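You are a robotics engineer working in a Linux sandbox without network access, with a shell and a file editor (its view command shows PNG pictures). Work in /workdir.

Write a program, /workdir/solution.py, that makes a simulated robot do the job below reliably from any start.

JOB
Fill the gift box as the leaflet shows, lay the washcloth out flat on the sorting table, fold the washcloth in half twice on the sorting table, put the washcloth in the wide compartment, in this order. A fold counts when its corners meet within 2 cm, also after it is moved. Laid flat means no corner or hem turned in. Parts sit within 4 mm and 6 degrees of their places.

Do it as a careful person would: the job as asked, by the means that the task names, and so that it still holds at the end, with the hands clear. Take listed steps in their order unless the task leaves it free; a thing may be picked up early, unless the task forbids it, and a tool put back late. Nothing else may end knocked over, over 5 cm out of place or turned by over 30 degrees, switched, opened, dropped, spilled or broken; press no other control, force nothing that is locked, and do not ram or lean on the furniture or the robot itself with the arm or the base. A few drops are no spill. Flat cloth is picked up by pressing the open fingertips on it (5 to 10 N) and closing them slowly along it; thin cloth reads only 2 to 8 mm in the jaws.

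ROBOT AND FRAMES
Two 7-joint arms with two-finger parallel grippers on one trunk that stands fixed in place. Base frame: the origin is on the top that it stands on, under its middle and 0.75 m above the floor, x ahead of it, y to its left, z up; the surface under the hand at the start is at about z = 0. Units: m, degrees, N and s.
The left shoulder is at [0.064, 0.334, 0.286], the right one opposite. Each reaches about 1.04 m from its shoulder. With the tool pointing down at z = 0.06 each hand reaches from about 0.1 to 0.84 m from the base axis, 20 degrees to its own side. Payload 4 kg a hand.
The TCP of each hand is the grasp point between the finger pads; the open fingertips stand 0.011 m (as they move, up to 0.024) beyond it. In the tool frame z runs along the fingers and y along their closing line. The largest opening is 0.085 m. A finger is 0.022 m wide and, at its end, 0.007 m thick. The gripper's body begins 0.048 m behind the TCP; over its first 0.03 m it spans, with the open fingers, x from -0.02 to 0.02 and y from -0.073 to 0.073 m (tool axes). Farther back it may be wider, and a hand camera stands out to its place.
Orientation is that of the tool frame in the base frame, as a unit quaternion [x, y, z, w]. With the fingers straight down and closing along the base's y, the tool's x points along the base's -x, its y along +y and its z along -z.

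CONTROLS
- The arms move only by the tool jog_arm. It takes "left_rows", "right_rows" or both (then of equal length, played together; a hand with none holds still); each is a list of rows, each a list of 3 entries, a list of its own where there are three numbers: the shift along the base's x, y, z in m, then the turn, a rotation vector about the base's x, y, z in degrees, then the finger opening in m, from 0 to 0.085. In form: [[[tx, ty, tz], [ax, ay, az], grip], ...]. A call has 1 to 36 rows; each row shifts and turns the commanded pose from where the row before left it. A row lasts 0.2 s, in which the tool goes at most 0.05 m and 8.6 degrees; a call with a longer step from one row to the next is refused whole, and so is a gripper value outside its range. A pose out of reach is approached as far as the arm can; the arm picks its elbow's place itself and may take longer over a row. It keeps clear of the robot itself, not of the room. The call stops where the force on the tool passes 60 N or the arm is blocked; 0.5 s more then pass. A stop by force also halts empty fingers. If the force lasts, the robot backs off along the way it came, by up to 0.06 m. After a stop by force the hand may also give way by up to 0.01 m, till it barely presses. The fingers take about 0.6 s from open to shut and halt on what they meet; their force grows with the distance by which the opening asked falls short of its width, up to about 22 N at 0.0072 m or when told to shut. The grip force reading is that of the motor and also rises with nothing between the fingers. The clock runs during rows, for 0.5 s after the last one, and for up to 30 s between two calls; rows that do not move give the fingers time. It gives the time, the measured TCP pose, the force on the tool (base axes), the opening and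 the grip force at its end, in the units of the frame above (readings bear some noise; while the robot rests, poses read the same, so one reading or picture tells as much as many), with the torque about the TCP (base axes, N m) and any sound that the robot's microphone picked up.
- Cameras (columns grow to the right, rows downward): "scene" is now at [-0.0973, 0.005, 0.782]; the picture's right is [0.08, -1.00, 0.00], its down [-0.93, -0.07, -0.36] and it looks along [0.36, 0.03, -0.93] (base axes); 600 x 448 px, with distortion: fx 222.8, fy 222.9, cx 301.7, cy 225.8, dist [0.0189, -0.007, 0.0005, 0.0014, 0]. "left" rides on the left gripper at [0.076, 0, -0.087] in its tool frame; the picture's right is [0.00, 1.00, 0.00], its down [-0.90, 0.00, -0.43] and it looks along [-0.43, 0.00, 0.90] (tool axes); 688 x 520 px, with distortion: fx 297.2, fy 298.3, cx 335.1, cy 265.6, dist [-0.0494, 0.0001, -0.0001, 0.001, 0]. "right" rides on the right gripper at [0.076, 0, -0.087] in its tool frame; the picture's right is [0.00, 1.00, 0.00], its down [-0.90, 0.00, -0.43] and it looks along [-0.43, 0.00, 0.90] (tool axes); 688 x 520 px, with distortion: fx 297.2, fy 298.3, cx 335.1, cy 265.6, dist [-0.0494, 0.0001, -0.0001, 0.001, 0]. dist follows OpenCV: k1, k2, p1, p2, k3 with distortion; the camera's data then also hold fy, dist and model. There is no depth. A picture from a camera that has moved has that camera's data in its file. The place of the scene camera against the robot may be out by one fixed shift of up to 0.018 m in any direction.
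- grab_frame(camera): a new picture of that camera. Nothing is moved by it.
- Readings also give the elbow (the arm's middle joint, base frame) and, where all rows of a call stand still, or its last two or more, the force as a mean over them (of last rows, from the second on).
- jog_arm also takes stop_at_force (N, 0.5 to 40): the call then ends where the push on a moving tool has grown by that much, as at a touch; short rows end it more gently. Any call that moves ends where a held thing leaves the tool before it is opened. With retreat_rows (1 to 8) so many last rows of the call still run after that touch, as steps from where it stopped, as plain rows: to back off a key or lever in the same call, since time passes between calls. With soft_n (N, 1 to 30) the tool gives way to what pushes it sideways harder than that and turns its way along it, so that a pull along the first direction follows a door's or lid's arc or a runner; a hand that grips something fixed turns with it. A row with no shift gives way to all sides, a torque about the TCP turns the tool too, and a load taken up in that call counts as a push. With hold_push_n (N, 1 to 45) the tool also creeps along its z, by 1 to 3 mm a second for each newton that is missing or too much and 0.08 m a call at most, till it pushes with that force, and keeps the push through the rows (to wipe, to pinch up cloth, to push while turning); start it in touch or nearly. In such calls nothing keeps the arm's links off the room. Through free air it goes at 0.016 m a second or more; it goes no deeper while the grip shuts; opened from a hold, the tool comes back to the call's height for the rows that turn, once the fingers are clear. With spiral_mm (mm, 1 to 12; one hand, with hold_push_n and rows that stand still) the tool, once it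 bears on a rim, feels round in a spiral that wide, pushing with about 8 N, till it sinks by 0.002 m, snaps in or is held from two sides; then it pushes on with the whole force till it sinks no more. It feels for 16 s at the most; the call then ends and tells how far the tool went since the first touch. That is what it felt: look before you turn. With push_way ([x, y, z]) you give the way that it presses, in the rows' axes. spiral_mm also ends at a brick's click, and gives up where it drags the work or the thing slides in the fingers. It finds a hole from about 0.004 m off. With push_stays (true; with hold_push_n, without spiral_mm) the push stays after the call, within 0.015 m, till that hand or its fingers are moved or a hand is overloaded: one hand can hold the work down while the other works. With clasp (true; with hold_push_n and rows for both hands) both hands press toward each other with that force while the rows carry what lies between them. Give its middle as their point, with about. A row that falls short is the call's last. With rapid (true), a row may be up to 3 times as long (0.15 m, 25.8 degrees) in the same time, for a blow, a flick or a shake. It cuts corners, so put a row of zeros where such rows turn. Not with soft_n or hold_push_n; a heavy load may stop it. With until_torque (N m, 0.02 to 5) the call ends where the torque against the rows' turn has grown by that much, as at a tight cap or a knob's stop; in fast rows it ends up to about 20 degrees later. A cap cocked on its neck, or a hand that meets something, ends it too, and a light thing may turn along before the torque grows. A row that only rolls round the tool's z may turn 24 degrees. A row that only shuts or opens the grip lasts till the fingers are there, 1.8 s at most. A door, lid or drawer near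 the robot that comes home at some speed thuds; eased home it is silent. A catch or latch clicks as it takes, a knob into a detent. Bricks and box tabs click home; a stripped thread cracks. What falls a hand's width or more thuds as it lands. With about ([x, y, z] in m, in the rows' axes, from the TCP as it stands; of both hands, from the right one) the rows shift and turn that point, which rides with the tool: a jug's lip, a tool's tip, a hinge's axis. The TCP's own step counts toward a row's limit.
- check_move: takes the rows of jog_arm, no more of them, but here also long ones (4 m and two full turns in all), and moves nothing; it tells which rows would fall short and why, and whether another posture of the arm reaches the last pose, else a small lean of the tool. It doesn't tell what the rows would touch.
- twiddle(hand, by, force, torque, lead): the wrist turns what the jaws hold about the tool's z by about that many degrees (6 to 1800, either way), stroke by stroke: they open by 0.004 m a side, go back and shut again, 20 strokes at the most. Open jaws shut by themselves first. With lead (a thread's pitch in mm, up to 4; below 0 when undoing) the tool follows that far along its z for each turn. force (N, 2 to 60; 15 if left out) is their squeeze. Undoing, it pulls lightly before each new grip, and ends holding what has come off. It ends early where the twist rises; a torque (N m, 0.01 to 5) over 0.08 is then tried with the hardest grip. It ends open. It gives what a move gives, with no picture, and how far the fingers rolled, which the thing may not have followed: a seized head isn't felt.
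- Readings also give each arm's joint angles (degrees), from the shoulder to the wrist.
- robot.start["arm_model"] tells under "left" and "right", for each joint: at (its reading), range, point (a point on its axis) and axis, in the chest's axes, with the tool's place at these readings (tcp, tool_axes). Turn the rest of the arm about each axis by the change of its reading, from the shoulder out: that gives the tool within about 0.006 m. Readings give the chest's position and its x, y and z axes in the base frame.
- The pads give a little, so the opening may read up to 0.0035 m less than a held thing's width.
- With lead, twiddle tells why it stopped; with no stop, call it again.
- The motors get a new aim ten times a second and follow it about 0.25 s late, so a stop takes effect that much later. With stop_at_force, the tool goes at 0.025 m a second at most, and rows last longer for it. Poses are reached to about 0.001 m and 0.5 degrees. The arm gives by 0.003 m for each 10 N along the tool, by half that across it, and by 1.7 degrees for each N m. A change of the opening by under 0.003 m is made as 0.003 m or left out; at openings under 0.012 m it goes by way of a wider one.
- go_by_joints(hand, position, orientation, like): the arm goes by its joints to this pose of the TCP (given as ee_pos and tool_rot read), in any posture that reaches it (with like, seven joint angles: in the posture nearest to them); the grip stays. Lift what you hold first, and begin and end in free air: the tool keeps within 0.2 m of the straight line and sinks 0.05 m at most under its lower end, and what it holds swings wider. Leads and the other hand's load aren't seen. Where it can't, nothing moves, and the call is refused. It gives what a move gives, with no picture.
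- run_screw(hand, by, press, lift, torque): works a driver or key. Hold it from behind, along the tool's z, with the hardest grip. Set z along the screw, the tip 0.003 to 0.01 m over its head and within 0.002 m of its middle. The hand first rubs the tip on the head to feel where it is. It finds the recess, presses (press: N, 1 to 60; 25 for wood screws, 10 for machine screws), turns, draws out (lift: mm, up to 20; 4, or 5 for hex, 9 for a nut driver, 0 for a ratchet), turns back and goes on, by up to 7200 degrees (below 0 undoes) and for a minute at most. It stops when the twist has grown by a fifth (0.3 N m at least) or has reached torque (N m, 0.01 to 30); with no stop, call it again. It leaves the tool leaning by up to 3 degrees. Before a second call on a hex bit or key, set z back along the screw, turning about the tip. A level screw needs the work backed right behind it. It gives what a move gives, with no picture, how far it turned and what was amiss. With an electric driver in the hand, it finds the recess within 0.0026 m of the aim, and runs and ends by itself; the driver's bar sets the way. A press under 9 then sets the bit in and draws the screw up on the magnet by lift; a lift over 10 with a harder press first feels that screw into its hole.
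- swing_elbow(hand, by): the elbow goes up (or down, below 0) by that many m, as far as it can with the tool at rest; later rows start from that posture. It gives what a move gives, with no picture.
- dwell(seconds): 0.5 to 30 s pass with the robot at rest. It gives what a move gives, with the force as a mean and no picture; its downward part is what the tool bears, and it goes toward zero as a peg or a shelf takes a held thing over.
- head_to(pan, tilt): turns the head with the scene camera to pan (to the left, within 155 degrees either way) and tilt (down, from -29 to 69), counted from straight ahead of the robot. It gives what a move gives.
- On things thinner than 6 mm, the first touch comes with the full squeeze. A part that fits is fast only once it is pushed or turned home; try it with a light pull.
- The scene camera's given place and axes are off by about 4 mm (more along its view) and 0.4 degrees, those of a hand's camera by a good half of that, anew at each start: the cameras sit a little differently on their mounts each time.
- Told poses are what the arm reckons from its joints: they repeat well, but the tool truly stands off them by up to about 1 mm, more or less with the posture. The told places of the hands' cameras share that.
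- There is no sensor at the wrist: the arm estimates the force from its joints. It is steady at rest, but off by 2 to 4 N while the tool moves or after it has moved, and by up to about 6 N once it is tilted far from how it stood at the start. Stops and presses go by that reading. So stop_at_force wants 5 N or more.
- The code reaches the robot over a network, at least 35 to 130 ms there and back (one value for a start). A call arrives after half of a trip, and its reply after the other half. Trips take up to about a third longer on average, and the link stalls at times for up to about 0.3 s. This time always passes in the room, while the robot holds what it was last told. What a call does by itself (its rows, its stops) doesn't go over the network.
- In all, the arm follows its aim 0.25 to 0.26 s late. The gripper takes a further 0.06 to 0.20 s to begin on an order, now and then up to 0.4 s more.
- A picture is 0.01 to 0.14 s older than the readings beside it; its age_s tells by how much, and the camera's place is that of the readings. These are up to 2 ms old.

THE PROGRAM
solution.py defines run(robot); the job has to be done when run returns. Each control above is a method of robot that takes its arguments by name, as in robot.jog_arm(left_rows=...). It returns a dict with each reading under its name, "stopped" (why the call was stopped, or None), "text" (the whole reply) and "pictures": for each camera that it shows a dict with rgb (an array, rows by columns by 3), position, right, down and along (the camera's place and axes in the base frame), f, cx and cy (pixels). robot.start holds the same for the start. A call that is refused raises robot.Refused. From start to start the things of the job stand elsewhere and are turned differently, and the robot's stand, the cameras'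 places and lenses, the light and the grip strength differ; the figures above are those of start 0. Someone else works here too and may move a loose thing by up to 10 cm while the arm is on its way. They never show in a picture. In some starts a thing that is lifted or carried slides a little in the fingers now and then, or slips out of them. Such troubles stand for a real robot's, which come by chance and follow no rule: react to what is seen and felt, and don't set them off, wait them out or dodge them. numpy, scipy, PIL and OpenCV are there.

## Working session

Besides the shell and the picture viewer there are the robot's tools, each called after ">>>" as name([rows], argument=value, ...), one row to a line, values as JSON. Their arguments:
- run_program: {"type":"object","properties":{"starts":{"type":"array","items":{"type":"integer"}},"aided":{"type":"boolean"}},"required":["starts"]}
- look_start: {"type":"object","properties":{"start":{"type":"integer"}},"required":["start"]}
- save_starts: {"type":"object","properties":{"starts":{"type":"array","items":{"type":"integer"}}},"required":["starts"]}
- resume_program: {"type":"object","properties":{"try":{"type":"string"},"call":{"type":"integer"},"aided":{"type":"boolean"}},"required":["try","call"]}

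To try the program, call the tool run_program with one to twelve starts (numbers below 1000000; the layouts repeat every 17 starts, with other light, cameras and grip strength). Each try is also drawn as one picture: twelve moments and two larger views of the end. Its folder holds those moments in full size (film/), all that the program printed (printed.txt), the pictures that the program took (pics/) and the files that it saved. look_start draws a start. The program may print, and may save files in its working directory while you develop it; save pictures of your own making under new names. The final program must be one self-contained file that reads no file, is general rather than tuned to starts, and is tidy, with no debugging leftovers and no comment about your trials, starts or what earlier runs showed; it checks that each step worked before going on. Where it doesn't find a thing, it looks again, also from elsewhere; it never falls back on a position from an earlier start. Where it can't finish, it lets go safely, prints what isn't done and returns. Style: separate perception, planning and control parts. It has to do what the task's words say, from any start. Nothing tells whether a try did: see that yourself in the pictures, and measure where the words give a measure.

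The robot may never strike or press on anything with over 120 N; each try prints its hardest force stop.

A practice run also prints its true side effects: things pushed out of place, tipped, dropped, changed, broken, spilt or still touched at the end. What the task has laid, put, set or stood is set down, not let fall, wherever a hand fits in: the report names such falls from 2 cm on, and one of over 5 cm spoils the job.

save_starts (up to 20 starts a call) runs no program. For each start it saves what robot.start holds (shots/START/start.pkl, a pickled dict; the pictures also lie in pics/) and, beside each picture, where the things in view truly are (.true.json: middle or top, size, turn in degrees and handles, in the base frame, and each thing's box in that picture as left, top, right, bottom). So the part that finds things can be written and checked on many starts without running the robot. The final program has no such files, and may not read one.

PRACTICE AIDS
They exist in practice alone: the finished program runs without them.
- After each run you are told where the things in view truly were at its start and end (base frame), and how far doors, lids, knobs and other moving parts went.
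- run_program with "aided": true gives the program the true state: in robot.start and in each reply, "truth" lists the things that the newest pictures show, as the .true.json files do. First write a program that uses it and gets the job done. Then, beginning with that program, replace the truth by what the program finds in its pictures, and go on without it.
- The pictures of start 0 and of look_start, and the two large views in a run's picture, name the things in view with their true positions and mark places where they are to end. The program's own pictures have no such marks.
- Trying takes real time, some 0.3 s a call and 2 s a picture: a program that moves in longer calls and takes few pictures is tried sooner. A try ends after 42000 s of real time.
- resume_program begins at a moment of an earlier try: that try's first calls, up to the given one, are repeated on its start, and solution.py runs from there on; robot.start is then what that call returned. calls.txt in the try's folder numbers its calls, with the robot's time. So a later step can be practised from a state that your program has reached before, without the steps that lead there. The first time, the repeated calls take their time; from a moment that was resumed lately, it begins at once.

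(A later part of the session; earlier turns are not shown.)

```bash
cd /workdir && cat runs/148_start225/printed.txt && cat runs/148_start225/calls.txt | cut -c1-260 | head -60
```

```text
The long strip needs another try: it is not in the fingers
The long strip needs another try: the long strip is not in sight
The long strip needs another try: the long strip is not in sight
The long strip needs another try: the long strip is not in sight
The long strip needs another try: the long strip is not in sight
The long strip needs another try: the long strip is not in sight
Not done: fill the gift box; lay the washcloth flat, fold it twice and put it in the box (the long strip is not in the box).
1 1.0 s jog_arm
2 9.6 s go_by_joints
3 16.0 s jog_arm
4 16.1 s grab_frame
5 18.9 s jog_arm
6 22.0 s jog_arm
7 22.1 s grab_frame
8 24.5 s jog_arm
9 24.6 s grab_frame
10 27.6 s jog_arm
11 27.7 s grab_frame
12 30.8 s jog_arm
13 30.9 s grab_frame
14 36.4 s jog_arm
15 36.5 s grab_frame
16 39.9 s jog_arm
17 40.0 s grab_frame
18 42.8 s jog_arm
19 42.9 s grab_frame
20 44.6 s jog_arm
21 44.7 s grab_frame
22 47.4 s jog_arm
23 47.5 s grab_frame
24 51.2 s jog_arm
25 56.4 s jog_arm
26 56.5 s grab_frame
27 58.6 s jog_arm
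28 58.7 s grab_frame
29 62.0 s jog_arm
30 62.8 s jog_arm
31 64.6 s jog_arm
32 65.8 s jog_arm
33 67.3 s jog_arm
34 70.1 s jog_arm
35 71.1 s jog_arm
36 74.1 s jog_arm
37 74.2 s grab_frame
38 76.8 s jog_arm
39 76.8 s grab_frame
40 82.3 s jog_arm
41 82.4 s grab_frame
42 84.5 s jog_arm
43 84.6 s grab_frame
44 87.2 s jog_arm
45 87.4 s grab_frame
46 93.3 s jog_arm
47 93.4 s grab_frame
48 96.8 s jog_arm
49 96.9 s grab_frame
50 103.0 s jog_arm
51 103.1 s grab_frame
52 111.4 s jog_arm
53 111.5 s grab_frame
54 116.9 s jog_arm
55 117.1 s grab_frame
56 118.7 s jog_arm
57 120.0 s jog_arm
58 120.2 s grab_frame
59 122.8 s jog_arm
60 123.0 s grab_frame
```

```bash
cd /workdir && cat src/a_head.py src/c_control.py src/n_worker.py src/z_main.py
```

```text
"""Fill the gift box as its leaflet shows, then flatten, fold and pack the washcloth.

Parts: geometry, control (Arms), perception (views, box, parts, leaflet, cloth), planning
(Room and the plan_* functions) and the job itself. Units are metres, degrees and newtons.
"""
import copy
import itertools
import math
from contextlib import suppress
from dataclasses import dataclass, replace
from functools import cached_property, lru_cache

import cv2
import numpy as np
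from scipy import ndimage
from scipy.optimize import least_squares
from scipy.spatial.transform import Rotation

HANDS = ("left", "right")
OTHER = {"left": "right", "right": "left"}

# The robot's own build.
SHOULDER = {"left": np.array([0.06, 0.33, 0.286]), "right": np.array([0.06, -0.33, 0.286])}
UPPER_ARM, FOREARM, WRIST_TO_TCP = 0.4208, 0.3143, 0.3095
POST_RADIUS = 0.046
WIDE_OPEN = 0.085
CAMERA_OFFSET, CAMERA_HEIGHT = 0.076, 0.087

# The things of the job.
BOX_HALF = np.array([0.089, 0.1425])
BOX_FLOOR, BOX_RIM, BOX_WALL = 0.010, 0.056, 0.003
DIVIDER, WIDE_MIDDLE, NARROW_MIDDLE = -0.034, 0.0535, -0.0875
BOARD_TOP = 0.006
LONG_STRIP, SHORT_STRIP, STRIP_HEIGHT, STRIP_THICKNESS = 0.170, 0.102, 0.04, 0.003
HOLDER_FLOOR, SLOT_OFFSET, SLOT_PLAY = 0.008, 0.029, 0.0015
JAR_RADIUS, JAR_HEIGHT, LID_RADIUS = 0.0225, 0.067, 0.0185
LEAFLET_HALF_WIDTH, LEAFLET_DEPTH, LEAFLET_RIDGE, LEAFLET_HEIGHT = 0.21, 0.193, 0.157, 0.265
CLOTH_SIDE = 0.264


class Failed(Exception):
    """A step did not work out; the text says which."""


# ======================================================================================
# Control
# ======================================================================================

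class Stopped(Failed):
    """A move ended before its goal."""


class Arms:
    """Moves the hands through poses and keeps the latest readings."""

    ROWS_PER_CALL = 36
    TURN_PER_ROW = 8.0
    ARRIVED = 0.02
    THINNEST = 0.0013

    def __init__(self, robot):
        self.robot = robot
        self.reading = robot.start
        self.mount = {camera: np.zeros(6) for camera in (*HANDS, "scene")}
        self.cast = {camera: np.ones(3) for camera in (*HANDS, "scene")}
        self.grip = {hand: min(self.opening(hand), WIDE_OPEN) for hand in HANDS}
        self.yaw = dict.fromkeys(HANDS, 0.0)
        self.yaw = {hand: wound(hand, self.pose(hand)).yaw for hand in HANDS}
        self.aim = {hand: self.pose(hand) for hand in HANDS}

    def pose(self, hand):
        rot = Rotation.from_quat(self.reading[hand + "_tool_rot"]).as_matrix()
        return Pose.from_rotation(self.reading[hand + "_ee_pos"], rot, self.yaw[hand],
                                  self.grip[hand])

    def commanded(self, hand):
        """Where the next rows start: the last aim, unless the hand is plainly somewhere else."""
        aim, now = self.aim[hand], self.pose(hand)
        near = math.dist(aim.p, now.p) < 0.0012 and np.linalg.norm(turn_between(aim, now)) < 0.7
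        return aim.opened(now.grip) if near else now

    def opening(self, hand):
        return self.reading[hand + "_opening"]

    def force(self, hand):
        return np.array(self.reading[hand + "_ft_force"])

    def grips_something(self, hand):
        return self.grip[hand] == 0 and self.opening(hand) > self.THINNEST

    def tips_apart(self):
        return np.linalg.norm(self.pose("left").tip - self.pose("right").tip)

    def _call(self, control, **arguments):
        try:
            return getattr(self.robot, control)(**arguments)
        except self.robot.Refused as refusal:
            raise Failed(f"{control} was refused: {refusal}") from refusal

    def look(self, camera):
        reply = self._call("grab_frame", camera=camera)
        log_picture(self, camera, reply) #DBG
        view = View(reply["pictures"][camera], self.cast[camera], self.reading.get(camera + "_opening"))
        return view.remounted(self.mount[camera])

    def wait(self, seconds):
        self.reading = self._call("dwell", seconds=seconds)

    def _steps(self, paths, step):
        """Cut the hands' paths, played leg by leg together, into poses one row apart."""
        steps = {hand: [self.commanded(hand)] for hand in paths}
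        for leg in zip(*paths.values()):
            starts = [poses[-1] for poses in steps.values()]
            count = max(math.ceil(max(
                np.linalg.norm(b.p - a.p) / step, 1e-6,
                math.hypot(abs(b.yaw - a.yaw) + 0.1 * np.linalg.norm(np.subtract(b.lean, a.lean)),
                           np.linalg.norm(np.subtract(b.lean, a.lean))) / self.TURN_PER_ROW))
                for a, b in zip(starts, leg))
            for poses, a, b in zip(steps.values(), starts, leg):
                poses += [a.blend(b, (k + 1) / count) for k in range(count)]
        return steps

    @staticmethod
    def _rows(poses):
        return [[(b.p - a.p).tolist(), turn_between(a, b).tolist(), float(b.grip)]
                for a, b in zip(poses, poses[1:])]

    def _play(self, steps, **options):
        """One call. Returns why it ended early, or None."""
        rows = {hand + "_rows": self._rows(poses) for hand, poses in steps.items()}
        self.reading = self._call("jog_arm", **rows, **options)
        trouble = self.reading["stopped"]
        for hand, poses in steps.items():
            now = self.pose(hand)
            nearest = min(poses[::-1], key=lambda q: np.linalg.norm(q.p - now.p)
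                          + 0.002 * abs(wrap(q.yaw - now.yaw)))
            self.yaw[hand] = nearest.yaw
            self.aim[hand] = self.pose(hand) if trouble else poses[-1]
            self.grip[hand] = nearest.grip if trouble else poses[-1].grip
            slack = 0.3 if "out of reach" in self.reading["text"] else 1.0
            if not trouble and (np.linalg.norm(poses[-1].p - now.p) > self.ARRIVED * slack
                                or np.linalg.norm(turn_between(now, poses[-1])) > 12 * slack):
                trouble = f"the {hand} arm fell short"
        log_jog(self, steps, trouble) #DBG
        return trouble

    def move(self, paths, step=0.045, **options):
        """Follow `paths` ({hand: [poses]}) at `step` metres a row; raises Stopped."""
        steps = self._steps(paths, step)
        for first in range(0, len(next(iter(steps.values()))) - 1, self.ROWS_PER_CALL):
            trouble = self._play({hand: poses[first:first + self.ROWS_PER_CALL + 1]
                                  for hand, poses in steps.items()}, **options)
            if trouble:
                raise Stopped(trouble)

    def carry(self, paths, step):
        """Like move; arms that get in each other's way make for the goal again with raised elbows."""
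        for hand in paths:
            self.raise_elbow(hand)
        try:
            self.move(paths, step)
        except Stopped:
            if self.reading["stopped"]:
                raise
            for hand in paths:
                self.raise_elbow(hand)
            self.move({hand: path[-1:] for hand, path in paths.items()}, step)

    def go(self, hand, *poses, step=0.045, **options):
        self.move({hand: list(poses)}, step, **options)

    def probe(self, goals, force=5.0, step=0.02):
        """Creep toward `goals` ({hand: pose}); True if a hand met resistance on the way."""
        return self._feel({hand: [goal] for hand, goal in goals.items()}, force, step)

    def creep(self, hand, poses, force, step=0.02):
        """Like probe, for one hand along several poses."""
        return self._feel({hand: poses}, force, step)

    def _feel(self, paths, force, step):
        try:
            self.move(paths, step, stop_at_force=force)
        except Stopped:
            if not self.reading["stopped"]:
                raise
            return True
        return False

    def trim(self, hand):
        """Make up for what the hand lags behind its aim, sideways and in yaw."""
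        aim, now = self.commanded(hand), self.pose(hand)
        self.go(hand, replace(aim, p=aim.p + at_height(aim.p - now.p, 0), yaw=2 * aim.yaw - now.yaw))
        self.aim[hand] = aim
        print("   trim", np.round(ab((aim.p - now.p) * 1e3), 1), "%.2f" % (aim.yaw - now.yaw), "->", np.round(ab((aim.p - self.pose(hand).p) * 1e3), 1), "%.2f" % (aim.yaw - self.pose(hand).yaw)) #DBG

    def press(self, hand, poses, force):
        """Play `poses`, one to a row, while the hand bears on what is under it."""
        now = self.pose(hand)
        poses = [pose.shifted(now.p - poses[0].p) for pose in poses]
        rows = [[(b.tip - a.tip).tolist(), [0.0, 0.0, 0.0], float(b.grip)]
                for a, b in zip(poses[:1] * 2 + poses, poses[:1] + poses)]
        self.reading = self._call("jog_arm", **{hand + "_rows": rows}, hold_push_n=force)
        self.grip[hand] = poses[-1].grip

    def raise_elbow(self, hand):
        """The elbow drifts over many moves, which would run the shoulder into its stop."""
        drift = math.dist(self.reading[hand + "_elbow"], highest_elbow(hand, self.pose(hand)))
        if drift > 0.08:
            before = self.reading[hand + "_joint angles"] #DBG
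            self.reading = self._call("swing_elbow", hand=hand, by=0.3)
            print("   elbow", hand, "%.3f -> %.3f" % (drift, math.dist(self.reading[hand + "_elbow"], highest_elbow(hand, self.pose(hand)))), before, self.reading[hand + "_joint angles"], ab(self.pose(hand).p)) #DBG

    def unwind(self, hand, pose):
        """Go to `pose` by the joints if the arm has rolled over; only for hands in free air."""
        there = math.dist(self.pose(hand).p, pose.p) < self.ARRIVED
        if there and abs(self.reading[hand + "_joint angles"][2]) < 45:
            return
        sign, way = (1 if hand == "right" else -1), wrist_bearing(hand, pose)
        print("   unwind", hand, self.reading[hand + "_joint angles"]) #DBG
        self.reading = self._call("go_by_joints", hand=hand, position=pose.p.tolist(),
                                  orientation=Rotation.from_matrix(pose.rot).as_quat().tolist(),
                                  like=[sign * way, 18, 0, 93, 0, 71, sign * (pose.yaw - way - 180)])
        print("   ->", self.reading[hand + "_joint angles"]) #DBG
        self.yaw[hand] = pose.yaw
        self.aim[hand] = self.pose(hand)

    def set_grip(self, hand, opening):
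        self.go(hand, self.commanded(hand).opened(opening))

    def can_follow(self, paths):
        """Ask the robot whether the paths are in reach and clear of its own body."""
        steps = self._steps(paths, 0.045)
        count = len(next(iter(steps.values()))) - 1
        picks = np.unique(np.linspace(0, count, min(count, 24) + 1).round().astype(int))
        rows = {hand + "_rows": self._rows([poses[k] for k in picks])
                for hand, poses in steps.items()}
        text = self._call("check_move", **rows)["text"]
        if "every row is in reach" not in text: print("   check:", text[:260]) #DBG
        return "every row is in reach" in text


# ======================================================================================
# The job: getting to know the table
# ======================================================================================

class Worker:
    """What the steps of the job share: the arms, the room and the ways between places."""

    def __init__(self, arms, room):
        self.arms, self.room = arms, room

    def travel(self, hand, goal, step=0.045):
        """An arm that falls short gets a second go with its elbow raised, if need be by a detour."""
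        arms = self.arms
        with suppress(Stopped):
            return arms.go(hand, *plan_route(self.room, arms.pose(hand), goal), step=step)
        arms.raise_elbow(hand)
        direct = plan_route(self.room, arms.pose(hand), goal)
        routes = itertools.chain([direct], plan_detours(self.room, arms.pose(hand), goal))
        arms.go(hand, *next((route for route in routes if arms.can_follow({hand: route})), direct), step=step)

    def park(self, hand):
        arms = self.arms
        if span(arms.pose(hand).p, PARKED[hand].p) < 0.02:
            return
        try:
            self.travel(hand, PARKED[hand])
        except Stopped:
            if self.room.clearance(arms.pose(hand)) < 0.1 or arms.pose(hand).p[2] < 0.2:
                raise
        arms.raise_elbow(hand)
        arms.unwind(hand, PARKED[hand])

    def look_from(self, hand, pose):
        self.travel(hand, pose)
        return self.arms.look(hand)

    def look_at(self, hand, target, height, yaws):
        """A picture of `target`, from as near to the best place as the arm gets.

        The fingers open to clear the view unless they hold something.
        """
        pose = plan_view(self.room, hand, np.asarray(target), height, yaws)
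        try:
            self.travel(hand, pose.opened(0.0) if self.arms.grips_something(hand) else pose)
        except Stopped:
            if self.arms.reading["stopped"]:
                raise
        return self.arms.look(hand)

    def follow_box(self, *views):
        """Measure the box again in pictures of the right hand: it stands on a loose board."""
        old = self.room.box
        fit = fit_box(views, old, least=18)
        print("  box", fit and (np.round((fit.frame.origin - old.origin) * 1e3, 1), "%.2f" % (fit.frame.yaw - old.yaw), fit.pieces)) #DBG
        if fit is None:
            target = old.at(0, 0, BOX_RIM)
            fit = spot_box(self.look_at("right", target, 0.35, [self.arms.pose("right").yaw]), target)
            if fit is None:
                raise Failed("the box is not in sight")
        self.room.move_box(fit.frame)

    def let_down(self):
        """Set down whatever the hands still hold right where they are, and raise them."""
        for hand in HANDS:
            with suppress(Failed):
                pose = self.arms.pose(hand)
                if self.arms.grips_something(hand):
                    self.arms.probe({hand: pose.raised(-pose.tip[2])})
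                    self.arms.set_grip(hand, min(self.arms.opening(hand) + 0.015, WIDE_OPEN))
                pose = self.arms.pose(hand)
                self.arms.go(hand, pose.raised(max(0.0, 0.2 - pose.p[2])))

    def find_leaflet(self):
        """Look from high above, ahead of the robot first and then to the sides."""
        for x, y in ((0.3, -0.13), (0.3, 0.05), (0.4, -0.25), (0.2, -0.1), (0.45, 0.1)):
            view = self.look_at("left", (x, y, 0), 0.5, (225, 180, 270))
            fit = spot_leaflet(view, (x, y))
            if fit:
                self.room.leaflet = fit.frame
                return
        raise Failed("the leaflet is not in sight")


class Survey(Worker):

    def rise(self):
        """Nothing is known of the table yet: the hands go straight up, and the right one aside."""
        poses = {hand: self.arms.pose(hand) for hand in HANDS}
        with suppress(Stopped):
            self.arms.move({hand: [pose.raised(max(0.0, 0.36 - pose.p[2]))] for hand, pose in poses.items()})
        with suppress(Failed):
            self.arms.unwind("right", PARKED["right"].raised(0.08))

    def find_box(self):
        """Measure the box; its rim and floor also tell how the right camera sits and tints."""
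        for x, y in ((0.38, -0.5), (0.3, -0.35), (0.5, -0.35), (0.25, -0.6), (0.5, -0.6)):
            overview = self.look_at("right", (x, y, 0), 0.45, (45, 90, 135))
            fit = spot_box(overview, (x, y))
            if fit:
                self.room.box = box = fit.frame
                views = [self.look_at("right", box.at(0.02, -0.05, BOX_RIM), height, [box.yaw + turn])
                         for height, turn in ((0.2, 90), (0.17, 180), (0.2, 270))]
                fit = fit_box([overview] + views, box, mount_free=True)
            if fit:
                self.room.box, self.arms.mount["right"] = fit.frame, fit.mount
                self.arms.cast["right"] = white_of(views[0], fit.frame)
                print("box", ab(fit.frame.origin), fit.frame.yaw, fit.agreement, fit.mount) #DBG
                return
        raise Failed("the gift box is not in sight")

    def adjust_left_camera(self):
        box = self.room.box
        view = self.look_at("left", box.at(0, 0.03, BOX_RIM), 0.24, [box.yaw + 180, box.yaw + 270])
        fit = fit_box([view], box, NO_PLAY, mount_free=True)
        if fit:
            self.arms.mount["left"] = fit.mount
        self.arms.cast["left"] = white_of(view, box)

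    def read_leaflet(self):
        for u, height in ((0.1, 0.27), (0.13, 0.23), (-0.1, 0.27), (0.0, 0.33)):
            leaflet = self.room.leaflet
            view = self.look_at("left", leaflet.at(u, 0, 0.04), height, [leaflet.yaw + 270])
            rows = read_plan(view, leaflet)
            if rows:
                return rows
            self.find_leaflet()
        raise Failed("the leaflet's plan could not be read")

    def explore(self, look_at_parts):
        """Find everything on the table; returns the rows of jars that the leaflet shows."""
        for tries_left in (2, 1, 0):
            try:
                self.rise()
                self.find_leaflet()
                self.park("left")
                self.find_box()
                look_at_parts()
                self.adjust_left_camera()
                return self.read_leaflet()
            except Failed as trouble:
                if not tries_left:
                    raise
                print("Looking around once more:", trouble)


# ======================================================================================
# The whole job
# ======================================================================================

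def run(robot):
    arms, room = Arms(robot), Room()
    survey, box, cloth = Survey(arms, room), BoxWork(arms, room), ClothWork(arms, room)
    left_to_do = ["fill the gift box", "lay the washcloth flat, fold it twice and put it in the box"]
    try:
        box.fill(plan_parts(survey.explore(box.look_around)))
        del left_to_do[0]
        print("BOX DONE", arms.reading["t"]) #DBG
        cloth.pack()
        print("Done: the box is filled and the folded washcloth lies in its wide compartment.")
    except Exception as trouble:
        import traceback; print(traceback.format_exc()[-900:]) #DBG
        print(f"Not done: {'; '.join(left_to_do)} ({trouble}).")
    survey.let_down()
    print("end", arms.reading["t"]) #DBG
```

```bash
cd /workdir && cat src/f_parts.py src/k_box_plan.py
```

```text
# ======================================================================================
# Perception: jars, strips and the leaflet's plan
# ======================================================================================

# Hue, its tolerance and the least saturation of each jar, under white light.
COLOURS = {"orange": (25, 12, 0.66), "yellow": (49, 11, 0.55), "green": (137, 30, 0.25),
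           "blue": (217, 16, 0.36), "purple": (259, 23, 0.22), "pink": (329, 24, 0.2)}
ROUND = np.array([unit(angle) for angle in range(0, 361, 15)])
LID_BORDER = Edges([(LID_RADIUS * a, LID_RADIUS * b, -unit(bearing(a + b)))
                    for a, b in zip(ROUND, ROUND[1:])])
JAR_HULL = np.concatenate([radius * ROUND[1:] - UP * depth for radius, depth in (
    (LID_RADIUS, 0), (JAR_RADIUS, 0.02), (JAR_RADIUS, 0.028), (JAR_RADIUS, JAR_HEIGHT))])


def white_of(view, box):
    """The colour in which this camera shows the white floor of the empty box."""
    floor = Grid(box, (-0.05, 0.05), (0.02, 0.1), 0.005).points(BOX_FLOOR)
    colour = np.median(view.sample(view.rgb, floor).reshape(-1, 3), axis=0)
    return colour / colour.mean()


def colour_mask(hsv, colour, pale=1.0):
    """`pale` scales the least saturation."""
    hue, tolerance, saturation = COLOURS[colour]
    return ((abs(wrap(hsv[..., 0] - hue)) < tolerance) & (hsv[..., 1] > pale * saturation)
            & (hsv[..., 2] > 0.05))


def patches(mask, least, thinnest=3):
    """Contours of the patches in `mask` that have at least so many pixels, without thin spurs."""
    disc = np.hypot(*np.indices((thinnest, thinnest)) - thinnest // 2) < thinnest / 2
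    mask = cv2.morphologyEx(mask.astype(np.uint8), cv2.MORPH_OPEN, disc.astype(np.uint8))
    contours = cv2.findContours(mask, cv2.RETR_EXTERNAL, cv2.CHAIN_APPROX_NONE)[0]
    return [contour[:, 0] for contour in contours if cv2.contourArea(contour) >= least]


def spot_jars(view, colour):
    """Rough places of the patches that have a jar's colour and size, the likeliest first."""
    found = []
    for pixels in patches(colour_mask(view.hsv, colour), 60):
        if view.rays(pixels)[:, 2].max() < -0.2:
            rim = view.on_level(pixels, 0.06)
            area = cv2.contourArea(rim[:, :2].astype(np.float32))
            if 0.0006 < area < 0.0045:
                found.append((abs(area - 0.002), rim.mean(0)))
    return [place for _, place in sorted(found, key=lambda pair: pair[0])]


def outline_jar(views, colour, place, lying=False):
    """The frame on the lid of the jar near `place`, by its coloured silhouette; or None.

    The lid and the shoulder have to fill the silhouette; label and shadow may hide the rest.
    A `lying` one is tried pointing all ways.
    """
    ways, reaches = ROUND[1:, :2].T, []
    for view in views:
        thinnest = 3 if lying else 1 + 2 * round(0.9 / math.dist(view.position, place))
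        near = [pixels for pixels in patches(colour_mask(view.hsv, colour), 30, thinnest)
                if span(view.on_level(pixels.mean(0), 0.05)[0], place) < 0.06]
        if not near:
            return None
        reaches.append((np.concatenate(near) @ ways).max(0) + 0.8)

    def frame(state):
        return Frame(state[:3], 0.0, at_height(state[3:], 0) * 1000).moved((0, 0, JAR_HEIGHT / 2))

    def misses(state):
        models = [view.project(frame(state).to_base(JAR_HULL)) @ ways for view in views]
        return np.concatenate([np.clip(reach, model[:-len(ways.T)].max(0), model.max(0)) - reach
                               for model, reach in zip(models, reaches)])

    def fit(centre, lean):
        state = guess = np.r_[centre, lean[:2] / 1000]
        for slack in (4, 1):
            state = least_squares(lambda s: np.r_[misses(s), (s - guess)[2:] / [0.004, 0.015, 0.015]],
                                  state, loss="cauchy", f_scale=slack, x_scale=0.01).x
        return (abs(misses(state)) < 1.5).mean(), frame(state)

    if lying:
        centre = views[0].on_level(2 * ways @ reaches[0] / len(ways.T), BOARD_TOP + JAR_RADIUS)[0]
        share, lid = max((fit(centre, 90 * unit(way)) for way in range(0, 360, 60)),
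                         key=lambda pair: pair[0])
        DBG["share"] = share #DBG
        return lid if share > 0.87 and abs(lid.tilt - 90) < 25 else None
    share, lid = fit(at_height(place, 0.038), np.zeros(3))
    DBG["share"] = share #DBG
    return lid if share > 0.55 else None


def fit_lid(views, colour, lid, play=(0.01, 0.01, 0.005, 0, 15, 15), least=18):
    """The frame on the jar's lid near `lid`, by the lid's rim and the jar's flanks; or None."""
    if lid is None or not all(lid_shows(view, colour, lid) for view in views):
        return None
    sights = []
    for view in views:
        unlike = view.log_rgb - np.median(view.sample(view.log_rgb, lid.to_base(0.01 * ROUND)), axis=0)
        ways = bearing(lid.to_local(view.position)) + np.r_[-108:-60:12, 60:108:12]
        flanks = Edges([(JAR_RADIUS * unit(way) - UP * 0.021, JAR_RADIUS * unit(way + 12) - UP * 0.021,
                         -unit(way + 6)) for way in ways])
        sights += [(view, -np.sqrt(np.linalg.norm(unlike, axis=2) + 0.3), LID_BORDER),
                   (view, -np.sqrt(2 * unlike.std(2) + 0.3), flanks)]
    fit = fit_edges(sights, lid, (0.004, 0.002, 0.001), 0.02, play)
    DBG["lid_fit"] = fit #DBG
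    return fit.frame if fit.pieces > least * len(views) else None


def lid_shows(view, colour, lid):
    """Whether the colour, paled by glare or not, fills the middle of `lid`."""
    coloured = colour_mask(view.hsv, colour, pale=0.85) & view.past_fingers
    return view.sample(coloured, lid.to_base(0.012 * ROUND)).mean() > 0.9


def strip_borders(length, seen_from):
    """Top and ends of the strip's face on its +v (1) or -v (-1) side."""
    u, v = length / 2, seen_from * STRIP_THICKNESS / 2
    return Edges([((0.004 - u, v, 0), (u - 0.004, v, 0), -UP)]
                 + [((side * u, v, -0.036), (side * u, v, -0.002), -side * unit(0))
                    for side in (-1, 1)], piece=0.008)


def fit_strip(view, length, strip):
    """The strip near `strip`, with the share of its silhouette that shows as the agreement."""
    edges = strip_borders(length, np.sign(strip.to_local(view.position)[1]))
    fit = fit_edges([(view, view.brown - 0.2 * view.log_rgb[..., 1], edges)], strip,
                    (0.005, 0.002, 0.001), 0.015)
    return replace(fit, agreement=fit.pieces / len(edges.points))


def spot_strip(view, length, centre, reach, box, least):
    """The frame on top of a strip that stands outside the narrow compartment, or None.

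    Brown faces are tried in turn; `least` is the share of its silhouette that has to show.
    """
    u, heights = length / 2, (0.022, 0.032, 0.042)
    marks = np.array([(x, 0, z, 1) for x in np.linspace(0.004 - u, u - 0.004, 12) for z in heights]
                     + [(x, 0, 0.058, -1.5) for x in np.linspace(-u, u, 12)]
                     + [(side * (u + 0.006), 0, z, -3) for side in (-1, 1) for z in heights])
    brown, fits = (view.brown - 0.12) * view.past_fingers, []

    def leave_out(frame, *sides):
        corners = view.project(frame.to_base(list(itertools.product(*sides))))
        cv2.fillConvexPoly(brown, cv2.convexHull(corners.astype(np.int32)), 0.0)

    leave_out(box, (-BOX_HALF[0], BOX_HALF[0]), (-BOX_HALF[1], DIVIDER), (0, BOX_RIM))
    while len(fits) < 5 and not any(fit.agreement > 0.85 for fit in fits):
        frame = search(view, brown, marks, centre, reach, range(-90, 90, 3), 0.002)
        frame.origin[2] = HOLDER_FLOOR + STRIP_HEIGHT
        fits.append(fit_strip(view, length, frame))
        leave_out(frame, (-u, u), (-0.003, 0.003), (-STRIP_HEIGHT, 0))
    best = max(fits, key=lambda fit: fit.agreement)
    DBG["strip_fit"] = best #DBG
    return best.frame if best.agreement > least else None


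def strip_stands(view, length, strip):
    """Whether, seen at a slant, the card's brown ends where the top of `strip` is."""
    side, along = np.sign(strip.to_local(view.position)[1]), np.linspace(-0.45, 0.45, 25) * length
    face, behind = (strip.to_base([(u, side * v, z) for u in along])
                    for v, z in ((0.002, -0.004), (-0.005, 0)))
    seen = view.sample(view.past_fingers, face) > 0.99
    contrast = view.sample(view.brown, face) - view.sample(view.brown, behind)
    DBG["stands"] = (seen.sum(), seen.any() and np.median(contrast[seen])) #DBG
    return seen.any() and np.median(contrast[seen]) > 0.04


def strip_swing(views, strip):
    """By how many degrees a short strip has swung in its slot, from the bright line of its top."""
    lines = np.array([[(u, v, 0) for u in np.r_[-0.048:-0.01:0.002, 0.012:0.05:0.002]]
                      for v in (-0.0027, 0, 0.0027)])

    def ridge(place):
        points = strip.moved((0, place[0], 0), place[1]).to_base(lines)
        left, top, right = np.hstack([view.sample(view.log_rgb[..., 0], points) for view in views])
        return np.tanh(3 * np.maximum(top - np.maximum(left, right), 0)).mean()

    DBG["ridge"] = max((round(float(ridge(pair)), 2), round(float(pair[0]), 4), pair[1]) for pair in itertools.product(np.linspace(-0.003, 0.003, 13), range(-12, 13))) #DBG
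    return max(itertools.product(np.linspace(-0.003, 0.003, 13), range(-12, 13)), key=ridge)[1]


def standing_lid(views, colour, lid):
    """The frame on the lid of a jar that stands in the cell under `lid`; or None."""
    found = fit_lid(views, colour, lid, (0.01, 0.01, 0, 0, 0, 0), least=10)
    DBG["stands"] = found and np.round(lid.to_local(found.origin) * 1e3, 1) #DBG
    return found if found and span(found.origin, lid.origin) < 0.008 else None


def read_plan(view, leaflet):
    """The colours in the leaflet's view from above: the row at the divider, then the outer one."""
    cell = 0.001
    u, up = np.meshgrid(np.arange(-LEAFLET_HALF_WIDTH, LEAFLET_HALF_WIDTH, cell),
                        np.arange(0, 0.15, cell))
    face = leaflet.to_base(u[..., None] * unit(0) + up[..., None] * FACE_UP)
    hsv = view.sample(view.hsv, face) * view.sample(view.past_fingers, face)[..., None]
    hsv[..., 0] = view.at_pixels(view.hsv[..., 0], view.project(face).round())
    hsv[..., 1] *= 1.25
    discs = {}
    for colour in COLOURS:
        circles = [(cv2.minEnclosingCircle(pixels), cv2.contourArea(pixels))
                   for pixels in patches(colour_mask(hsv, colour), 60)]
        discs[colour] = [np.array(centre) for (centre, radius), area in circles
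                         if area > 0.6 * math.pi * radius ** 2]
    for centres in itertools.product(*discs.values()):
        order = sorted(zip(discs, centres), key=lambda pair: -pair[1][1])
        rows = [sorted(row, key=lambda pair: pair[1][0]) for row in (order[:3], order[3:])]
        places = np.array([[centre for _, centre in row] for row in rows])
        if max(np.ptp(places[..., 0], axis=0).max(), np.ptp(places[..., 1], axis=1).max()) < 5:
            return [[colour for colour, _ in row] for row in rows]
    return None


# ======================================================================================
# Planning: the parts of the gift box
# ======================================================================================

CARRY_HEIGHT = 0.094

# Shifts along and across the hand's plane that are tried in turn where a part does not go in.
STRIP_OFFSETS = ((0, 0), (0, 0.001), (0, -0.001))
JAR_OFFSETS = ((0, 0), (0.004, 0), (-0.004, 0), (0, 0.003), (0, -0.003))


@dataclass
class Part:
    """A strip (with a length) or a jar (with a colour), and its place in the box's frame."""
    name: str
    place: tuple
    length: float = 0.0
    colour: str = ""

    @property
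    def height(self):
        return JAR_HEIGHT if self.colour else STRIP_HEIGHT

    @property
    def width(self):
        return 2 * LID_RADIUS if self.colour else STRIP_THICKNESS

    def goal(self, box):
        """The frame on its top when it is in its place."""
        u, v, turn = self.place
        return Frame(box.at(u, v, BOX_FLOOR + self.height), box.yaw + turn)


def plan_parts(rows):
    """The parts in the order of the leaflet; `rows` are the colours that it shows."""
    inner = BOX_HALF - BOX_WALL
    u, v = (inner[0] + SLOT_OFFSET) / 2, (inner[1] + NARROW_MIDDLE) / 2 + 0.0007
    return ([Part("long strip", (0, NARROW_MIDDLE, 0), LONG_STRIP)]
            + [Part("short strip", (side * SLOT_OFFSET, NARROW_MIDDLE, 90), SHORT_STRIP)
               for side in (-1, 1)]
            + [Part(colour + " jar", (column * u, NARROW_MIDDLE + side * v, 0), colour=colour)
               for row, side in zip(rows, (1, -1)) for colour, column in zip(row, (-1, 0, 1))])


def spare_place(box):
    """The frame on the lid of a jar that waits in the wide compartment."""
    return Frame(box.at(0, WIDE_MIDDLE, BOX_FLOOR + JAR_HEIGHT), box.yaw)


@dataclass
class Grasp:
    """The right hand on a part: fingertips `along` its u and `depth` under its top, leant along u.

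    The fingers come onto the part `wide` open.
    """
    along: float
    depth: float
    lean: float
    width: float
    wide: float = WIDE_OPEN

    def pose(self, frame, opening=0.0):
        local = Pose.from_tip((self.along, 0, -self.depth), 0.0, unit(0) * self.lean, self.width)
        return wound("right", Pose.from_rotation(frame.to_base(local.p), frame.axes.T @ local.rot,
                                                 0.0, opening))

    def as_taken(self, frame, pose):
        """The grasp that a hand at `pose` has on the part at `frame`."""
        tip, way = frame.to_local(pose.opened(self.width).tip), frame.axes @ pose.rot[:, 2]
        return replace(self, along=tip[0], depth=-tip[2], lean=math.degrees(math.atan2(way[0], -way[2])))

    @property
    def loose(self):
        """The opening with which the fingers let go of the part."""
        return max(0.013, self.width + 0.005)


def grasp_room(room, grasp, frame, opening):
    """Room around the hand on its way down onto `frame`; negative where it does not reach."""
    poses = [grasp.pose(frame, opening).raised(by) for by in (0, 0.03, 0.09)]
    if not all(in_reach("right", pose) for pose in poses):
        return -1.0
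    return room.clearance(*poses, inside=True)


def plan_grasp(room, part, seen, goal):
    """A grasp that fits at both ends, with the part's frames there turned to suit it."""
    turns = range(0, 360, 15 if part.colour else 180)
    alongs = (0.0,) if part.length != SHORT_STRIP else (-0.032, -0.026, -0.02, 0.02, 0.026, 0.032)
    options = []
    for lean, along, turn in itertools.product(range(-40, 41, 4), alongs, turns):
        depth = (0.024 if part.length == LONG_STRIP else 0.016) - 0.011 * abs(math.sin(math.radians(lean)))
        grasp, end = Grasp(along, depth, lean, part.width), goal.moved((0, 0, 0), turn)
        clear = grasp_room(room, grasp, end, grasp.loose)
        if clear > 0.001:
            options.append((abs(lean) + 300 * abs(along) - 2500 * min(clear, 0.008), grasp, end))
    options.sort(key=lambda option: option[0])
    openings = (0.01 + 1.2 * part.width, 0.007 + part.width)
    for wide, (_, grasp, end) in itertools.product(openings, options[:60]):
        grasp = replace(grasp, wide=max(wide, grasp.loose))
        starts = [(min(grasp_room(room, grasp, start, grasp.wide), 0.012), start)
                  for start in (replace(seen, yaw=(end if part.colour else seen).yaw + turn)
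                                for turn in turns)]
        starts.sort(key=lambda pair: 1e-5 * abs(grasp.pose(pair[1]).yaw - grasp.pose(end).yaw) - pair[0])
        for clear, start in starts:
            if clear > 0.003 and all_in_reach("right", plan_carry(grasp, part, start, end)):
                print("  grasp", part.name, grasp, "yaws %.0f %.0f" % (grasp.pose(start).yaw, grasp.pose(end).yaw), "room %.4f %.4f" % (clear, grasp_room(room, grasp, end, grasp.loose))) #DBG
                return grasp, start, end
    raise Failed(f"no room to take the {part.name}")


def plan_carry(grasp, part, start, end):
    """Poses that lift the part, turn it upright and bring it over its place."""
    top = CARRY_HEIGHT + part.height
    first, last = grasp.pose(start), grasp.pose(end)
    turn = last.yaw - first.yaw
    over = [grasp.pose(Frame(at_height((1 - share) * start.origin + share * end.origin, top),
                             start.yaw + turned * turn))
            for share, turned in ((0.0, 0.0), (0.25, 0.5), (0.5, 1.0), (1.0, 1.0))]
    return [first.raised(0.02)] + over


def plan_squaring(grasp, part, end):
    """A short strip is held near one end; a tap on the rim raises the other if that has sunk.

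    The tap goes as deep as the arm and the pads give before the strip turns in them.
    """
    if part.length != SHORT_STRIP:
        return []
    on_rim = grasp.pose(end.moved((-math.copysign(0.007, grasp.along), 0, BOX_RIM - BOX_FLOOR)))
    return [on_rim.raised(z) for z in (0.016, 0.008, 0.003, 0.0, -0.0018, -0.0018, -0.0018, 0.008)]


def plan_entry(grasp, part, end):
    """Poses that bring the part's foot under the rim, and poses that go on from there.

    A strip has hardly any room at its ends. The long one dips in askew and is turned straight
    between the walls; of a short one, one end is laid against its wall before the other follows.
    """
    rise = BOX_RIM - BOX_FLOOR
    if part.colour:
        return [grasp.pose(end).raised(rise + 0.004)], []
    if part.length == LONG_STRIP:
        poses = [grasp.pose(end.moved((0, 0, rise + z), turn))
                 for z, turn in ((0.004, 18), (-0.007, 18), (-0.007, 0))]
        return poses[:2], poses[2:]
    corner, pitch = np.array([-part.length / 2, 0, -part.height]), -math.degrees(0.008 / part.length)
    marks = [(0.003, 0.004, pitch), (0.003, -0.004, pitch), (-0.0008, -0.004, pitch),
             (-0.0008, -0.004, 0), (0.0, -0.0045, 0)]
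    poses = [grasp.pose(end.moved(corner + [along, 0, rise + z], 0, pitch).moved(-corner))
             for along, z, pitch in marks]
    return poses[:2], poses[2:]


def plan_seats(grasp, part, end):
    """The pose in which the part stands, and others to try where it catches on the way down."""
    seats = [grasp.pose(end.moved((along, across, 0)))
             for along, across in (JAR_OFFSETS if part.colour else STRIP_OFFSETS)]
    if part.length == SHORT_STRIP:
        seats.append(replace(grasp, lean=grasp.lean - math.copysign(3, grasp.along)).pose(end))
    return seats


def plan_shove(parts, strip, swing):
    """The middle jar that a swung strip has come near to, and how far along u it pushes it square."""
    side = math.copysign(1, strip.place[0])
    jar = max((part for part in parts if part.colour and not part.place[0]),
              key=lambda part: part.place[1] * side * swing)
    return jar, side * (SLOT_OFFSET - STRIP_THICKNESS / 2 - JAR_RADIUS + SLOT_PLAY)


def plan_rightings(room, lid):
    """Ways to stand up the jar that lies at `lid`: the grasp, the poses and the jar's new frame.

    The hand leans one way to take it and the other way to set it down. Where it cannot lean
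    enough, it first lays the jar down across the arm's reach.
    """
    box, spots = room.box, [room.box.at(u, v) for u in (0.22, 0.27, 0.17) for v in (-0.05, -0.1)]
    spots = [spot for spot in spots if room.distance(spot + UP * 0.04) > 0.06]
    standing = [Frame(spot + UP * (BOARD_TOP + JAR_HEIGHT), yaw)
                for spot in spots for yaw in range(0, 360, 30)]
    lying = [Frame(spot + UP * (BOARD_TOP + JAR_RADIUS), box.yaw + turn, 90 * unit(box.yaw - 90))
             .moved((0, 0, JAR_HEIGHT / 2)) for spot in spots for turn in (90, 270)]
    for (ends, lean), side in itertools.product(
            ((standing, 45), (standing, 55), (standing, 65), (lying, 75), (lying, 90)), (1, -1)):
        grasp = Grasp(side * 0.007, 0.04, side * lean, 2 * JAR_RADIUS, 0.06)
        start = replace(lid, yaw=bearing(lid.lean) + 90 - 90 * side)
        if grasp_room(room, grasp, start, grasp.wide) < 0.001:
            continue
        first = grasp.pose(start)
        for end in sorted(ends, key=lambda end: abs(grasp.pose(end).yaw - first.yaw)):
            last = grasp.pose(end)
            turning = [first.raised(0.11).blend(last.raised(0.11), share) for share in np.linspace(0, 1, 6)]
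            if (last.rot[2, 2] < -0.3 and grasp_room(room, grasp, end, grasp.wide) > 0.001
                    and all(in_reach("right", pose) for pose in turning) and room.clearance(*turning) > 0.02):
                yield grasp, [first, *turning, last.raised(0.006), last], end


def plan_aside(pose, box, side):
    """From above a strip, a step toward the box's middle (1) or away from it (-1) to see its face."""
    across = unit(pose.yaw + 90)
    return pose.shifted(across * math.copysign(0.035, side * across @ (box.origin - pose.p)))


def plan_hover(room, lid, yaws):
    """An open hand above a jar, which its camera then sees at a slant."""
    for yaw in yaws:
        pose = plan_pose(room, "right", lid + UP * 0.075, yaw, grips=(WIDE_OPEN,), most=10)
        if pose:
            return pose
    return plan_view(room, "right", lid, 0.18, yaws)
```

View /workdir/runs/148_start225/film.png

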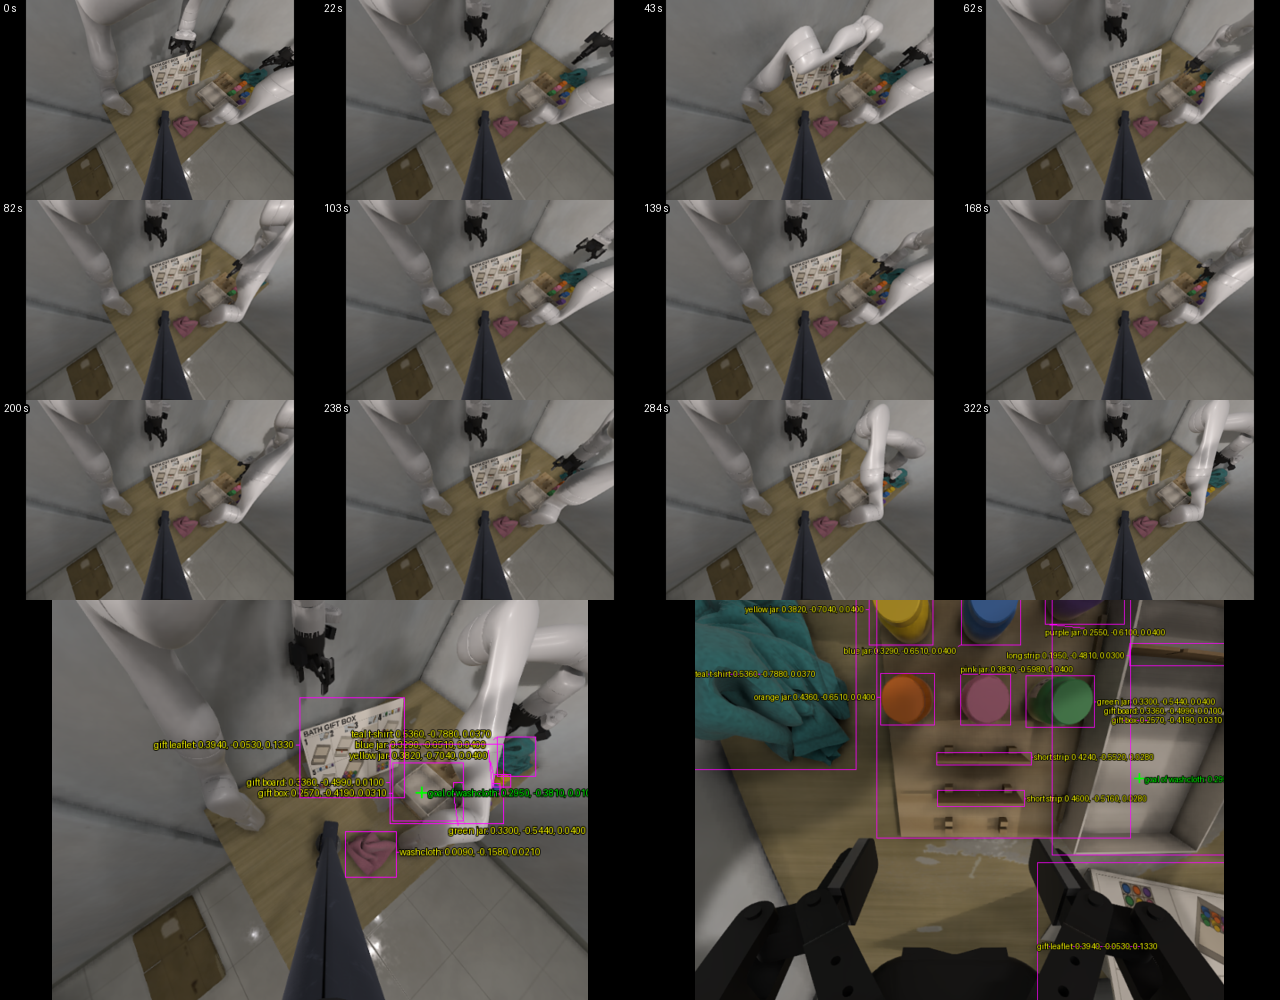

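```bash
cd /workdir && cat tmp/r41.py; echo ------; cat tmp/head.py; echo ------; cat dev/build.py; echo -----; cat src/y_debug.py; cat dev/sub.py
```

```text
def run(robot):
    arms, room = Arms(robot), Room()
    survey, box = Survey(arms, room), BoxWork(arms, room)
    try:
        box.fill(plan_parts(survey.explore(box.look_around)))
        print("BOX DONE", arms.reading["t"])
    except Exception as trouble:
        import traceback; print(traceback.format_exc()[-900:])
------


def setup113(robot):
    arms, room = Arms(robot), Room()
    arms.mount["left"] = np.array([1.23e-03, 6.4e-04, 4.4e-05, -2.57e-03, -3.73e-03, 9.99e-03])
    arms.mount["right"] = np.array([0.00389, -0.00154, -0.00395, -0.00251, -0.00958, 0.01088])
    room.box = Frame(np.array([0.327, -0.419, 0]), -45)
    room.leaflet = Frame(np.array([0.394, -0.023, 0]) - unit(49) * 0.0965, -41)
    w = ClothWork(arms, room); w.make_room()
    return arms, room, w

def stereo(w, target, yaw):
    base = plan_view(w.room, "left", target, 0.17, [yaw])
    for shift in ((0, 0), (0.035, 0), (-0.035, 0), (0, 0.03)):
        w.look_from("left", base.shifted(P(*shift)))
    print("stereo", ab(target), fold_report())


def variant(V):
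    n = int(open('/workdir/tmp/count').read()); open('/workdir/tmp/count', 'w').write(str(n + 1)); print(V[n]); return V[n]



def setup_from(robot, run, upto=10 ** 6):
    import glob
    arms, room, T = Arms(robot), Room(), {}
    for f in sorted(glob.glob('/workdir/runs/%s/v*.pkl' % run))[:upto]:
        p = pickle.load(open(f, 'rb'))
        arms.mount[p['camera']], arms.cast[p['camera']] = p['mount'], p['cast']
        for t in p['truth'] or []: T[t['name']] = t
    L, B = T['gift leaflet'], T['gift box']
    room.leaflet = Frame(at_height(L['centre'], 0) - unit(L['yaw'] + 90) * 0.0965, L['yaw'])
    room.box = Frame(at_height(B['centre'], 0), B['yaw'])
    w = ClothWork(arms, room)
    w.lane, w.spread = plan_lane(room), plan_spread(room); w.strip = plan_strip(room, w.spread)
    return arms, room, w

def order_by_height():
    C = true_corners(); b, t = int(C[:, 2].argmin()), int(C[:, 2].argmax())
    if (t - b) % 4 == 1: DBG['order'] = [b, (b - 1) % 4, (b + 2) % 4, t]
    elif (t - b) % 4 == 3: DBG['order'] = [b, (b + 1) % 4, (b + 2) % 4, t]
    else: print("order?", C.tolist())
------
"""build.py [final | runfile]: join src/*.py into solution.py"""
import sys,glob,re
mode=sys.argv[1] if len(sys.argv)>1 else 'dev'
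out=''
for f in sorted(glob.glob('/workdir/src/*.py')):
    n=f.split('/')[-1]
    if n.startswith('y_') and mode=='final': continue
    if n.startswith('z_') and mode not in('final','dev'): continue
    out+=open(f).read()
if mode=='final': out=''.join(l for l in out.splitlines(True) if '#DBG' not in l)
elif mode=='-': out+=sys.stdin.read()
elif mode!='dev': out+=open(mode).read()
open(sys.argv[2] if len(sys.argv)>2 else '/workdir/solution.py','w').write(out.rstrip('\n')+'\n')
compile(out,'solution.py','exec')
-----
import pickle, os
DBG = dict(n=0, truth={}, verbose=False)
S2 = math.sqrt(.5)
import builtins
def print(*a):
    if os.path.exists('/workdir/src') and os.getcwd() == '/workdir': return builtins.print(*a)
    with open('log.txt', 'a') as f: builtins.print('[%d]' % DBG['n'], *a, file=f)
def ab(p): return np.round([S2 * (p[0] - p[1]), S2 * (p[0] + p[1]), p[2]], 3).tolist()
def P(a, b, z=0.0): return np.array([S2 * (a + b), S2 * (b - a), z])
def note_truth(reading):
    seen = {}
    for t in reading.get('truth') or []: seen.setdefault(t['name'], []).append(t)
    DBG['truth'].update(seen)
def log_picture(arms, camera, reply):
    DBG['n'] += 1; note_truth(reply); DBG['pic'] = reply['pictures'][camera]
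    p = dict(reply['pictures'][camera]); rgb = p.pop('rgb')
    cv2.imwrite('v%03d.png' % DBG['n'], rgb[:, :, ::-1])
    pickle.dump(dict(p, truth=reply.get('truth'), camera=camera, mount=arms.mount[camera], cast=arms.cast[camera], t=arms.reading['t']), open('v%03d.pkl' % DBG['n'], 'wb'))
def log_jog(arms, steps, trouble):
    if DBG['verbose'] or (trouble and 'force on' not in trouble and 'grown' not in trouble):
        for h in steps:
            q = arms.pose(h)
            print('   jog', h, 't', arms.reading['t'], ab(q.p), 'goal', ab(steps[h][-1].p), 'yaw %.0f/%.0f' % (q.yaw, steps[h][-1].yaw), 'F', arms.force(h), 'op', arms.opening(h), (trouble or '')[:110])
        if trouble and 'short' in trouble: print('    ', [l[:250] for l in arms.reading['text'].split('\n') if 'reach' in l])
def true_corners():
    t = DBG['truth'].get('washcloth')
    return np.array(t[0]['own_corners']) if t else None
def true_gap(p):
    C = true_corners()
    if C is None: return ''
    d = np.linalg.norm((C - p)[:, :2], axis=1); return 'c%d:%.0fmm' % (d.argmin(), d.min() * 1000)
def true_cloth():
    t = DBG['truth'].get('washcloth')
    return ('open %.2f top %.3f' % (t[0]['lies_open'], t[0]['top_z']), [ab(c) for c in t[0]['own_corners']]) if t else ''
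def fold_report():
    t = DBG['truth']['washcloth'][0]; C = np.array([ab(c) for c in t['own_corners']])
    D = np.linalg.norm(C[:, None] - C[None], axis=2); H = np.linalg.norm((C[:, None] - C[None])[..., :2], axis=2); near = D < 0.1
    return 'gap3d %.3f xy %.3f top %.3f' % (D[near].max(), H[near].max(), t['top_z']), C.tolist()
def gaps():
    r, C = fold_report(); C = np.array(C); C = C[np.argsort(C[:, 2])]
    if np.ptp(C[:, 0]) > 0.15 and (C[:, 0] < C[:, 0].mean()).sum() == 2:
        W, E = C[C[:, 0] < C[:, 0].mean()], C[C[:, 0] > C[:, 0].mean()]
        return r + ' W %s E %s' % tuple((np.r_[X[1, :2] - X[0, :2], X[1, 2]] * 1000).round().astype(int).tolist() for X in (W, E))
    C = np.array(fold_report()[1]); k = DBG.get('order') or [0, 1, 2, 3]
    return r + ' ' + str(((C[k] - [*C[k[0], :2], 0]) * 1000).round().astype(int).tolist())
def note_order(cloth):
    L = cloth.to_local(true_corners()); DBG['order'] = [int(np.argmax(L[:, :2] @ d)) for d in ((-1, -1), (-1, 1), (1, 1), (1, -1))]
def log_outline(arms, hand, outline):
    v = View(DBG['pic']); im = cv2.convertScaleAbs(v.rgb[:, :, ::-1].copy(), alpha=1.3)
    if outline is not None:
        for c in outline.corners:
            q = tuple(v.project(c.point).astype(int).tolist()); cv2.circle(im, q, 6, (0, 255, 255), 1); cv2.putText(im, '%.0f' % c.angle, (q[0] + 6, q[1]), 0, 0.45, (0, 255, 255), 1)
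    if true_corners() is not None:
        for c in true_corners(): cv2.circle(im, tuple(v.project(c).astype(int).tolist()), 2, (0, 255, 0), -1)
    cv2.imwrite('o%03d.jpg' % DBG['n'], im)
def true_leaflet(room):
    L = DBG['truth']['gift leaflet'][0]; room.leaflet = Frame(at_height(L['centre'], 0) - unit(L['yaw'] + 90) * 0.0965, L['yaw'])
def true_room(robot):
    room = Room(); note_truth(robot.start); T = DBG['truth']
    if 'gift box' not in T: T['gift box'] = [dict(centre=[0.327, -0.419, 0], yaw=-45)]
    L = T['gift leaflet'][0]; room.leaflet = Frame(at_height(L['centre'], 0) - unit(L['yaw'] + 90) * 0.0965, L['yaw'])
    B = T['gift box'][0]; room.box = Frame(at_height(B['centre'], 0), B['yaw'])
    return room


def true_part(part, frame):
    ts = DBG['truth'].get(part.name)
    if not ts: return ''
    c = frame.at(0, 0, -part.height / 2); t = min(ts, key=lambda t: math.dist(t['centre'], c)); d = (np.array(t['centre']) - c) * 1e3
    return '%s y%.1f t%s/%.1f@%.0f' % (np.round([S2 * (d[0] - d[1]), S2 * (d[0] + d[1]), d[2]], 1).tolist(), 0 if part.colour else wrap(t['yaw'] - frame.yaw, 180), t.get('tilt'), frame.tilt, bearing(frame.lean) + 45)
def true_in_hand(part, grasp, frame, arms):
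    now = arms.pose('right'); nom = grasp.pose(frame); R = now.rot @ nom.rot.T
    up = R @ frame.axes[2]
    f = Frame(now.p + R @ (frame.origin - nom.p), bearing(R @ frame.axes[0]), unit(bearing(up)) * math.degrees(math.acos(min(1, up[2]))))
    pickle.dump((part.name, part.length, part.colour, f.origin, f.yaw, f.lean, grasp.along), open('h%03d.pkl' % DBG['n'], 'wb'))
    return true_part(part, f) + ' op %.4f' % arms.opening('right')


def _p(f): return '/workdir/src/'+f+('' if f.endswith('.py') else '.py')
def sub(f,a,b):
    f=_p(f); s=open(f).read(); assert s.count(a)==1,(f,s.count(a),a); open(f,'w').write(s.replace(a,b))
def cut(f,a,b,new=''):
    f=_p(f); s=open(f).read(); i=s.index(a); j=s.index(b,i) if b else len(s); open(f,'w').write(s[:i]+new+s[j:])
```

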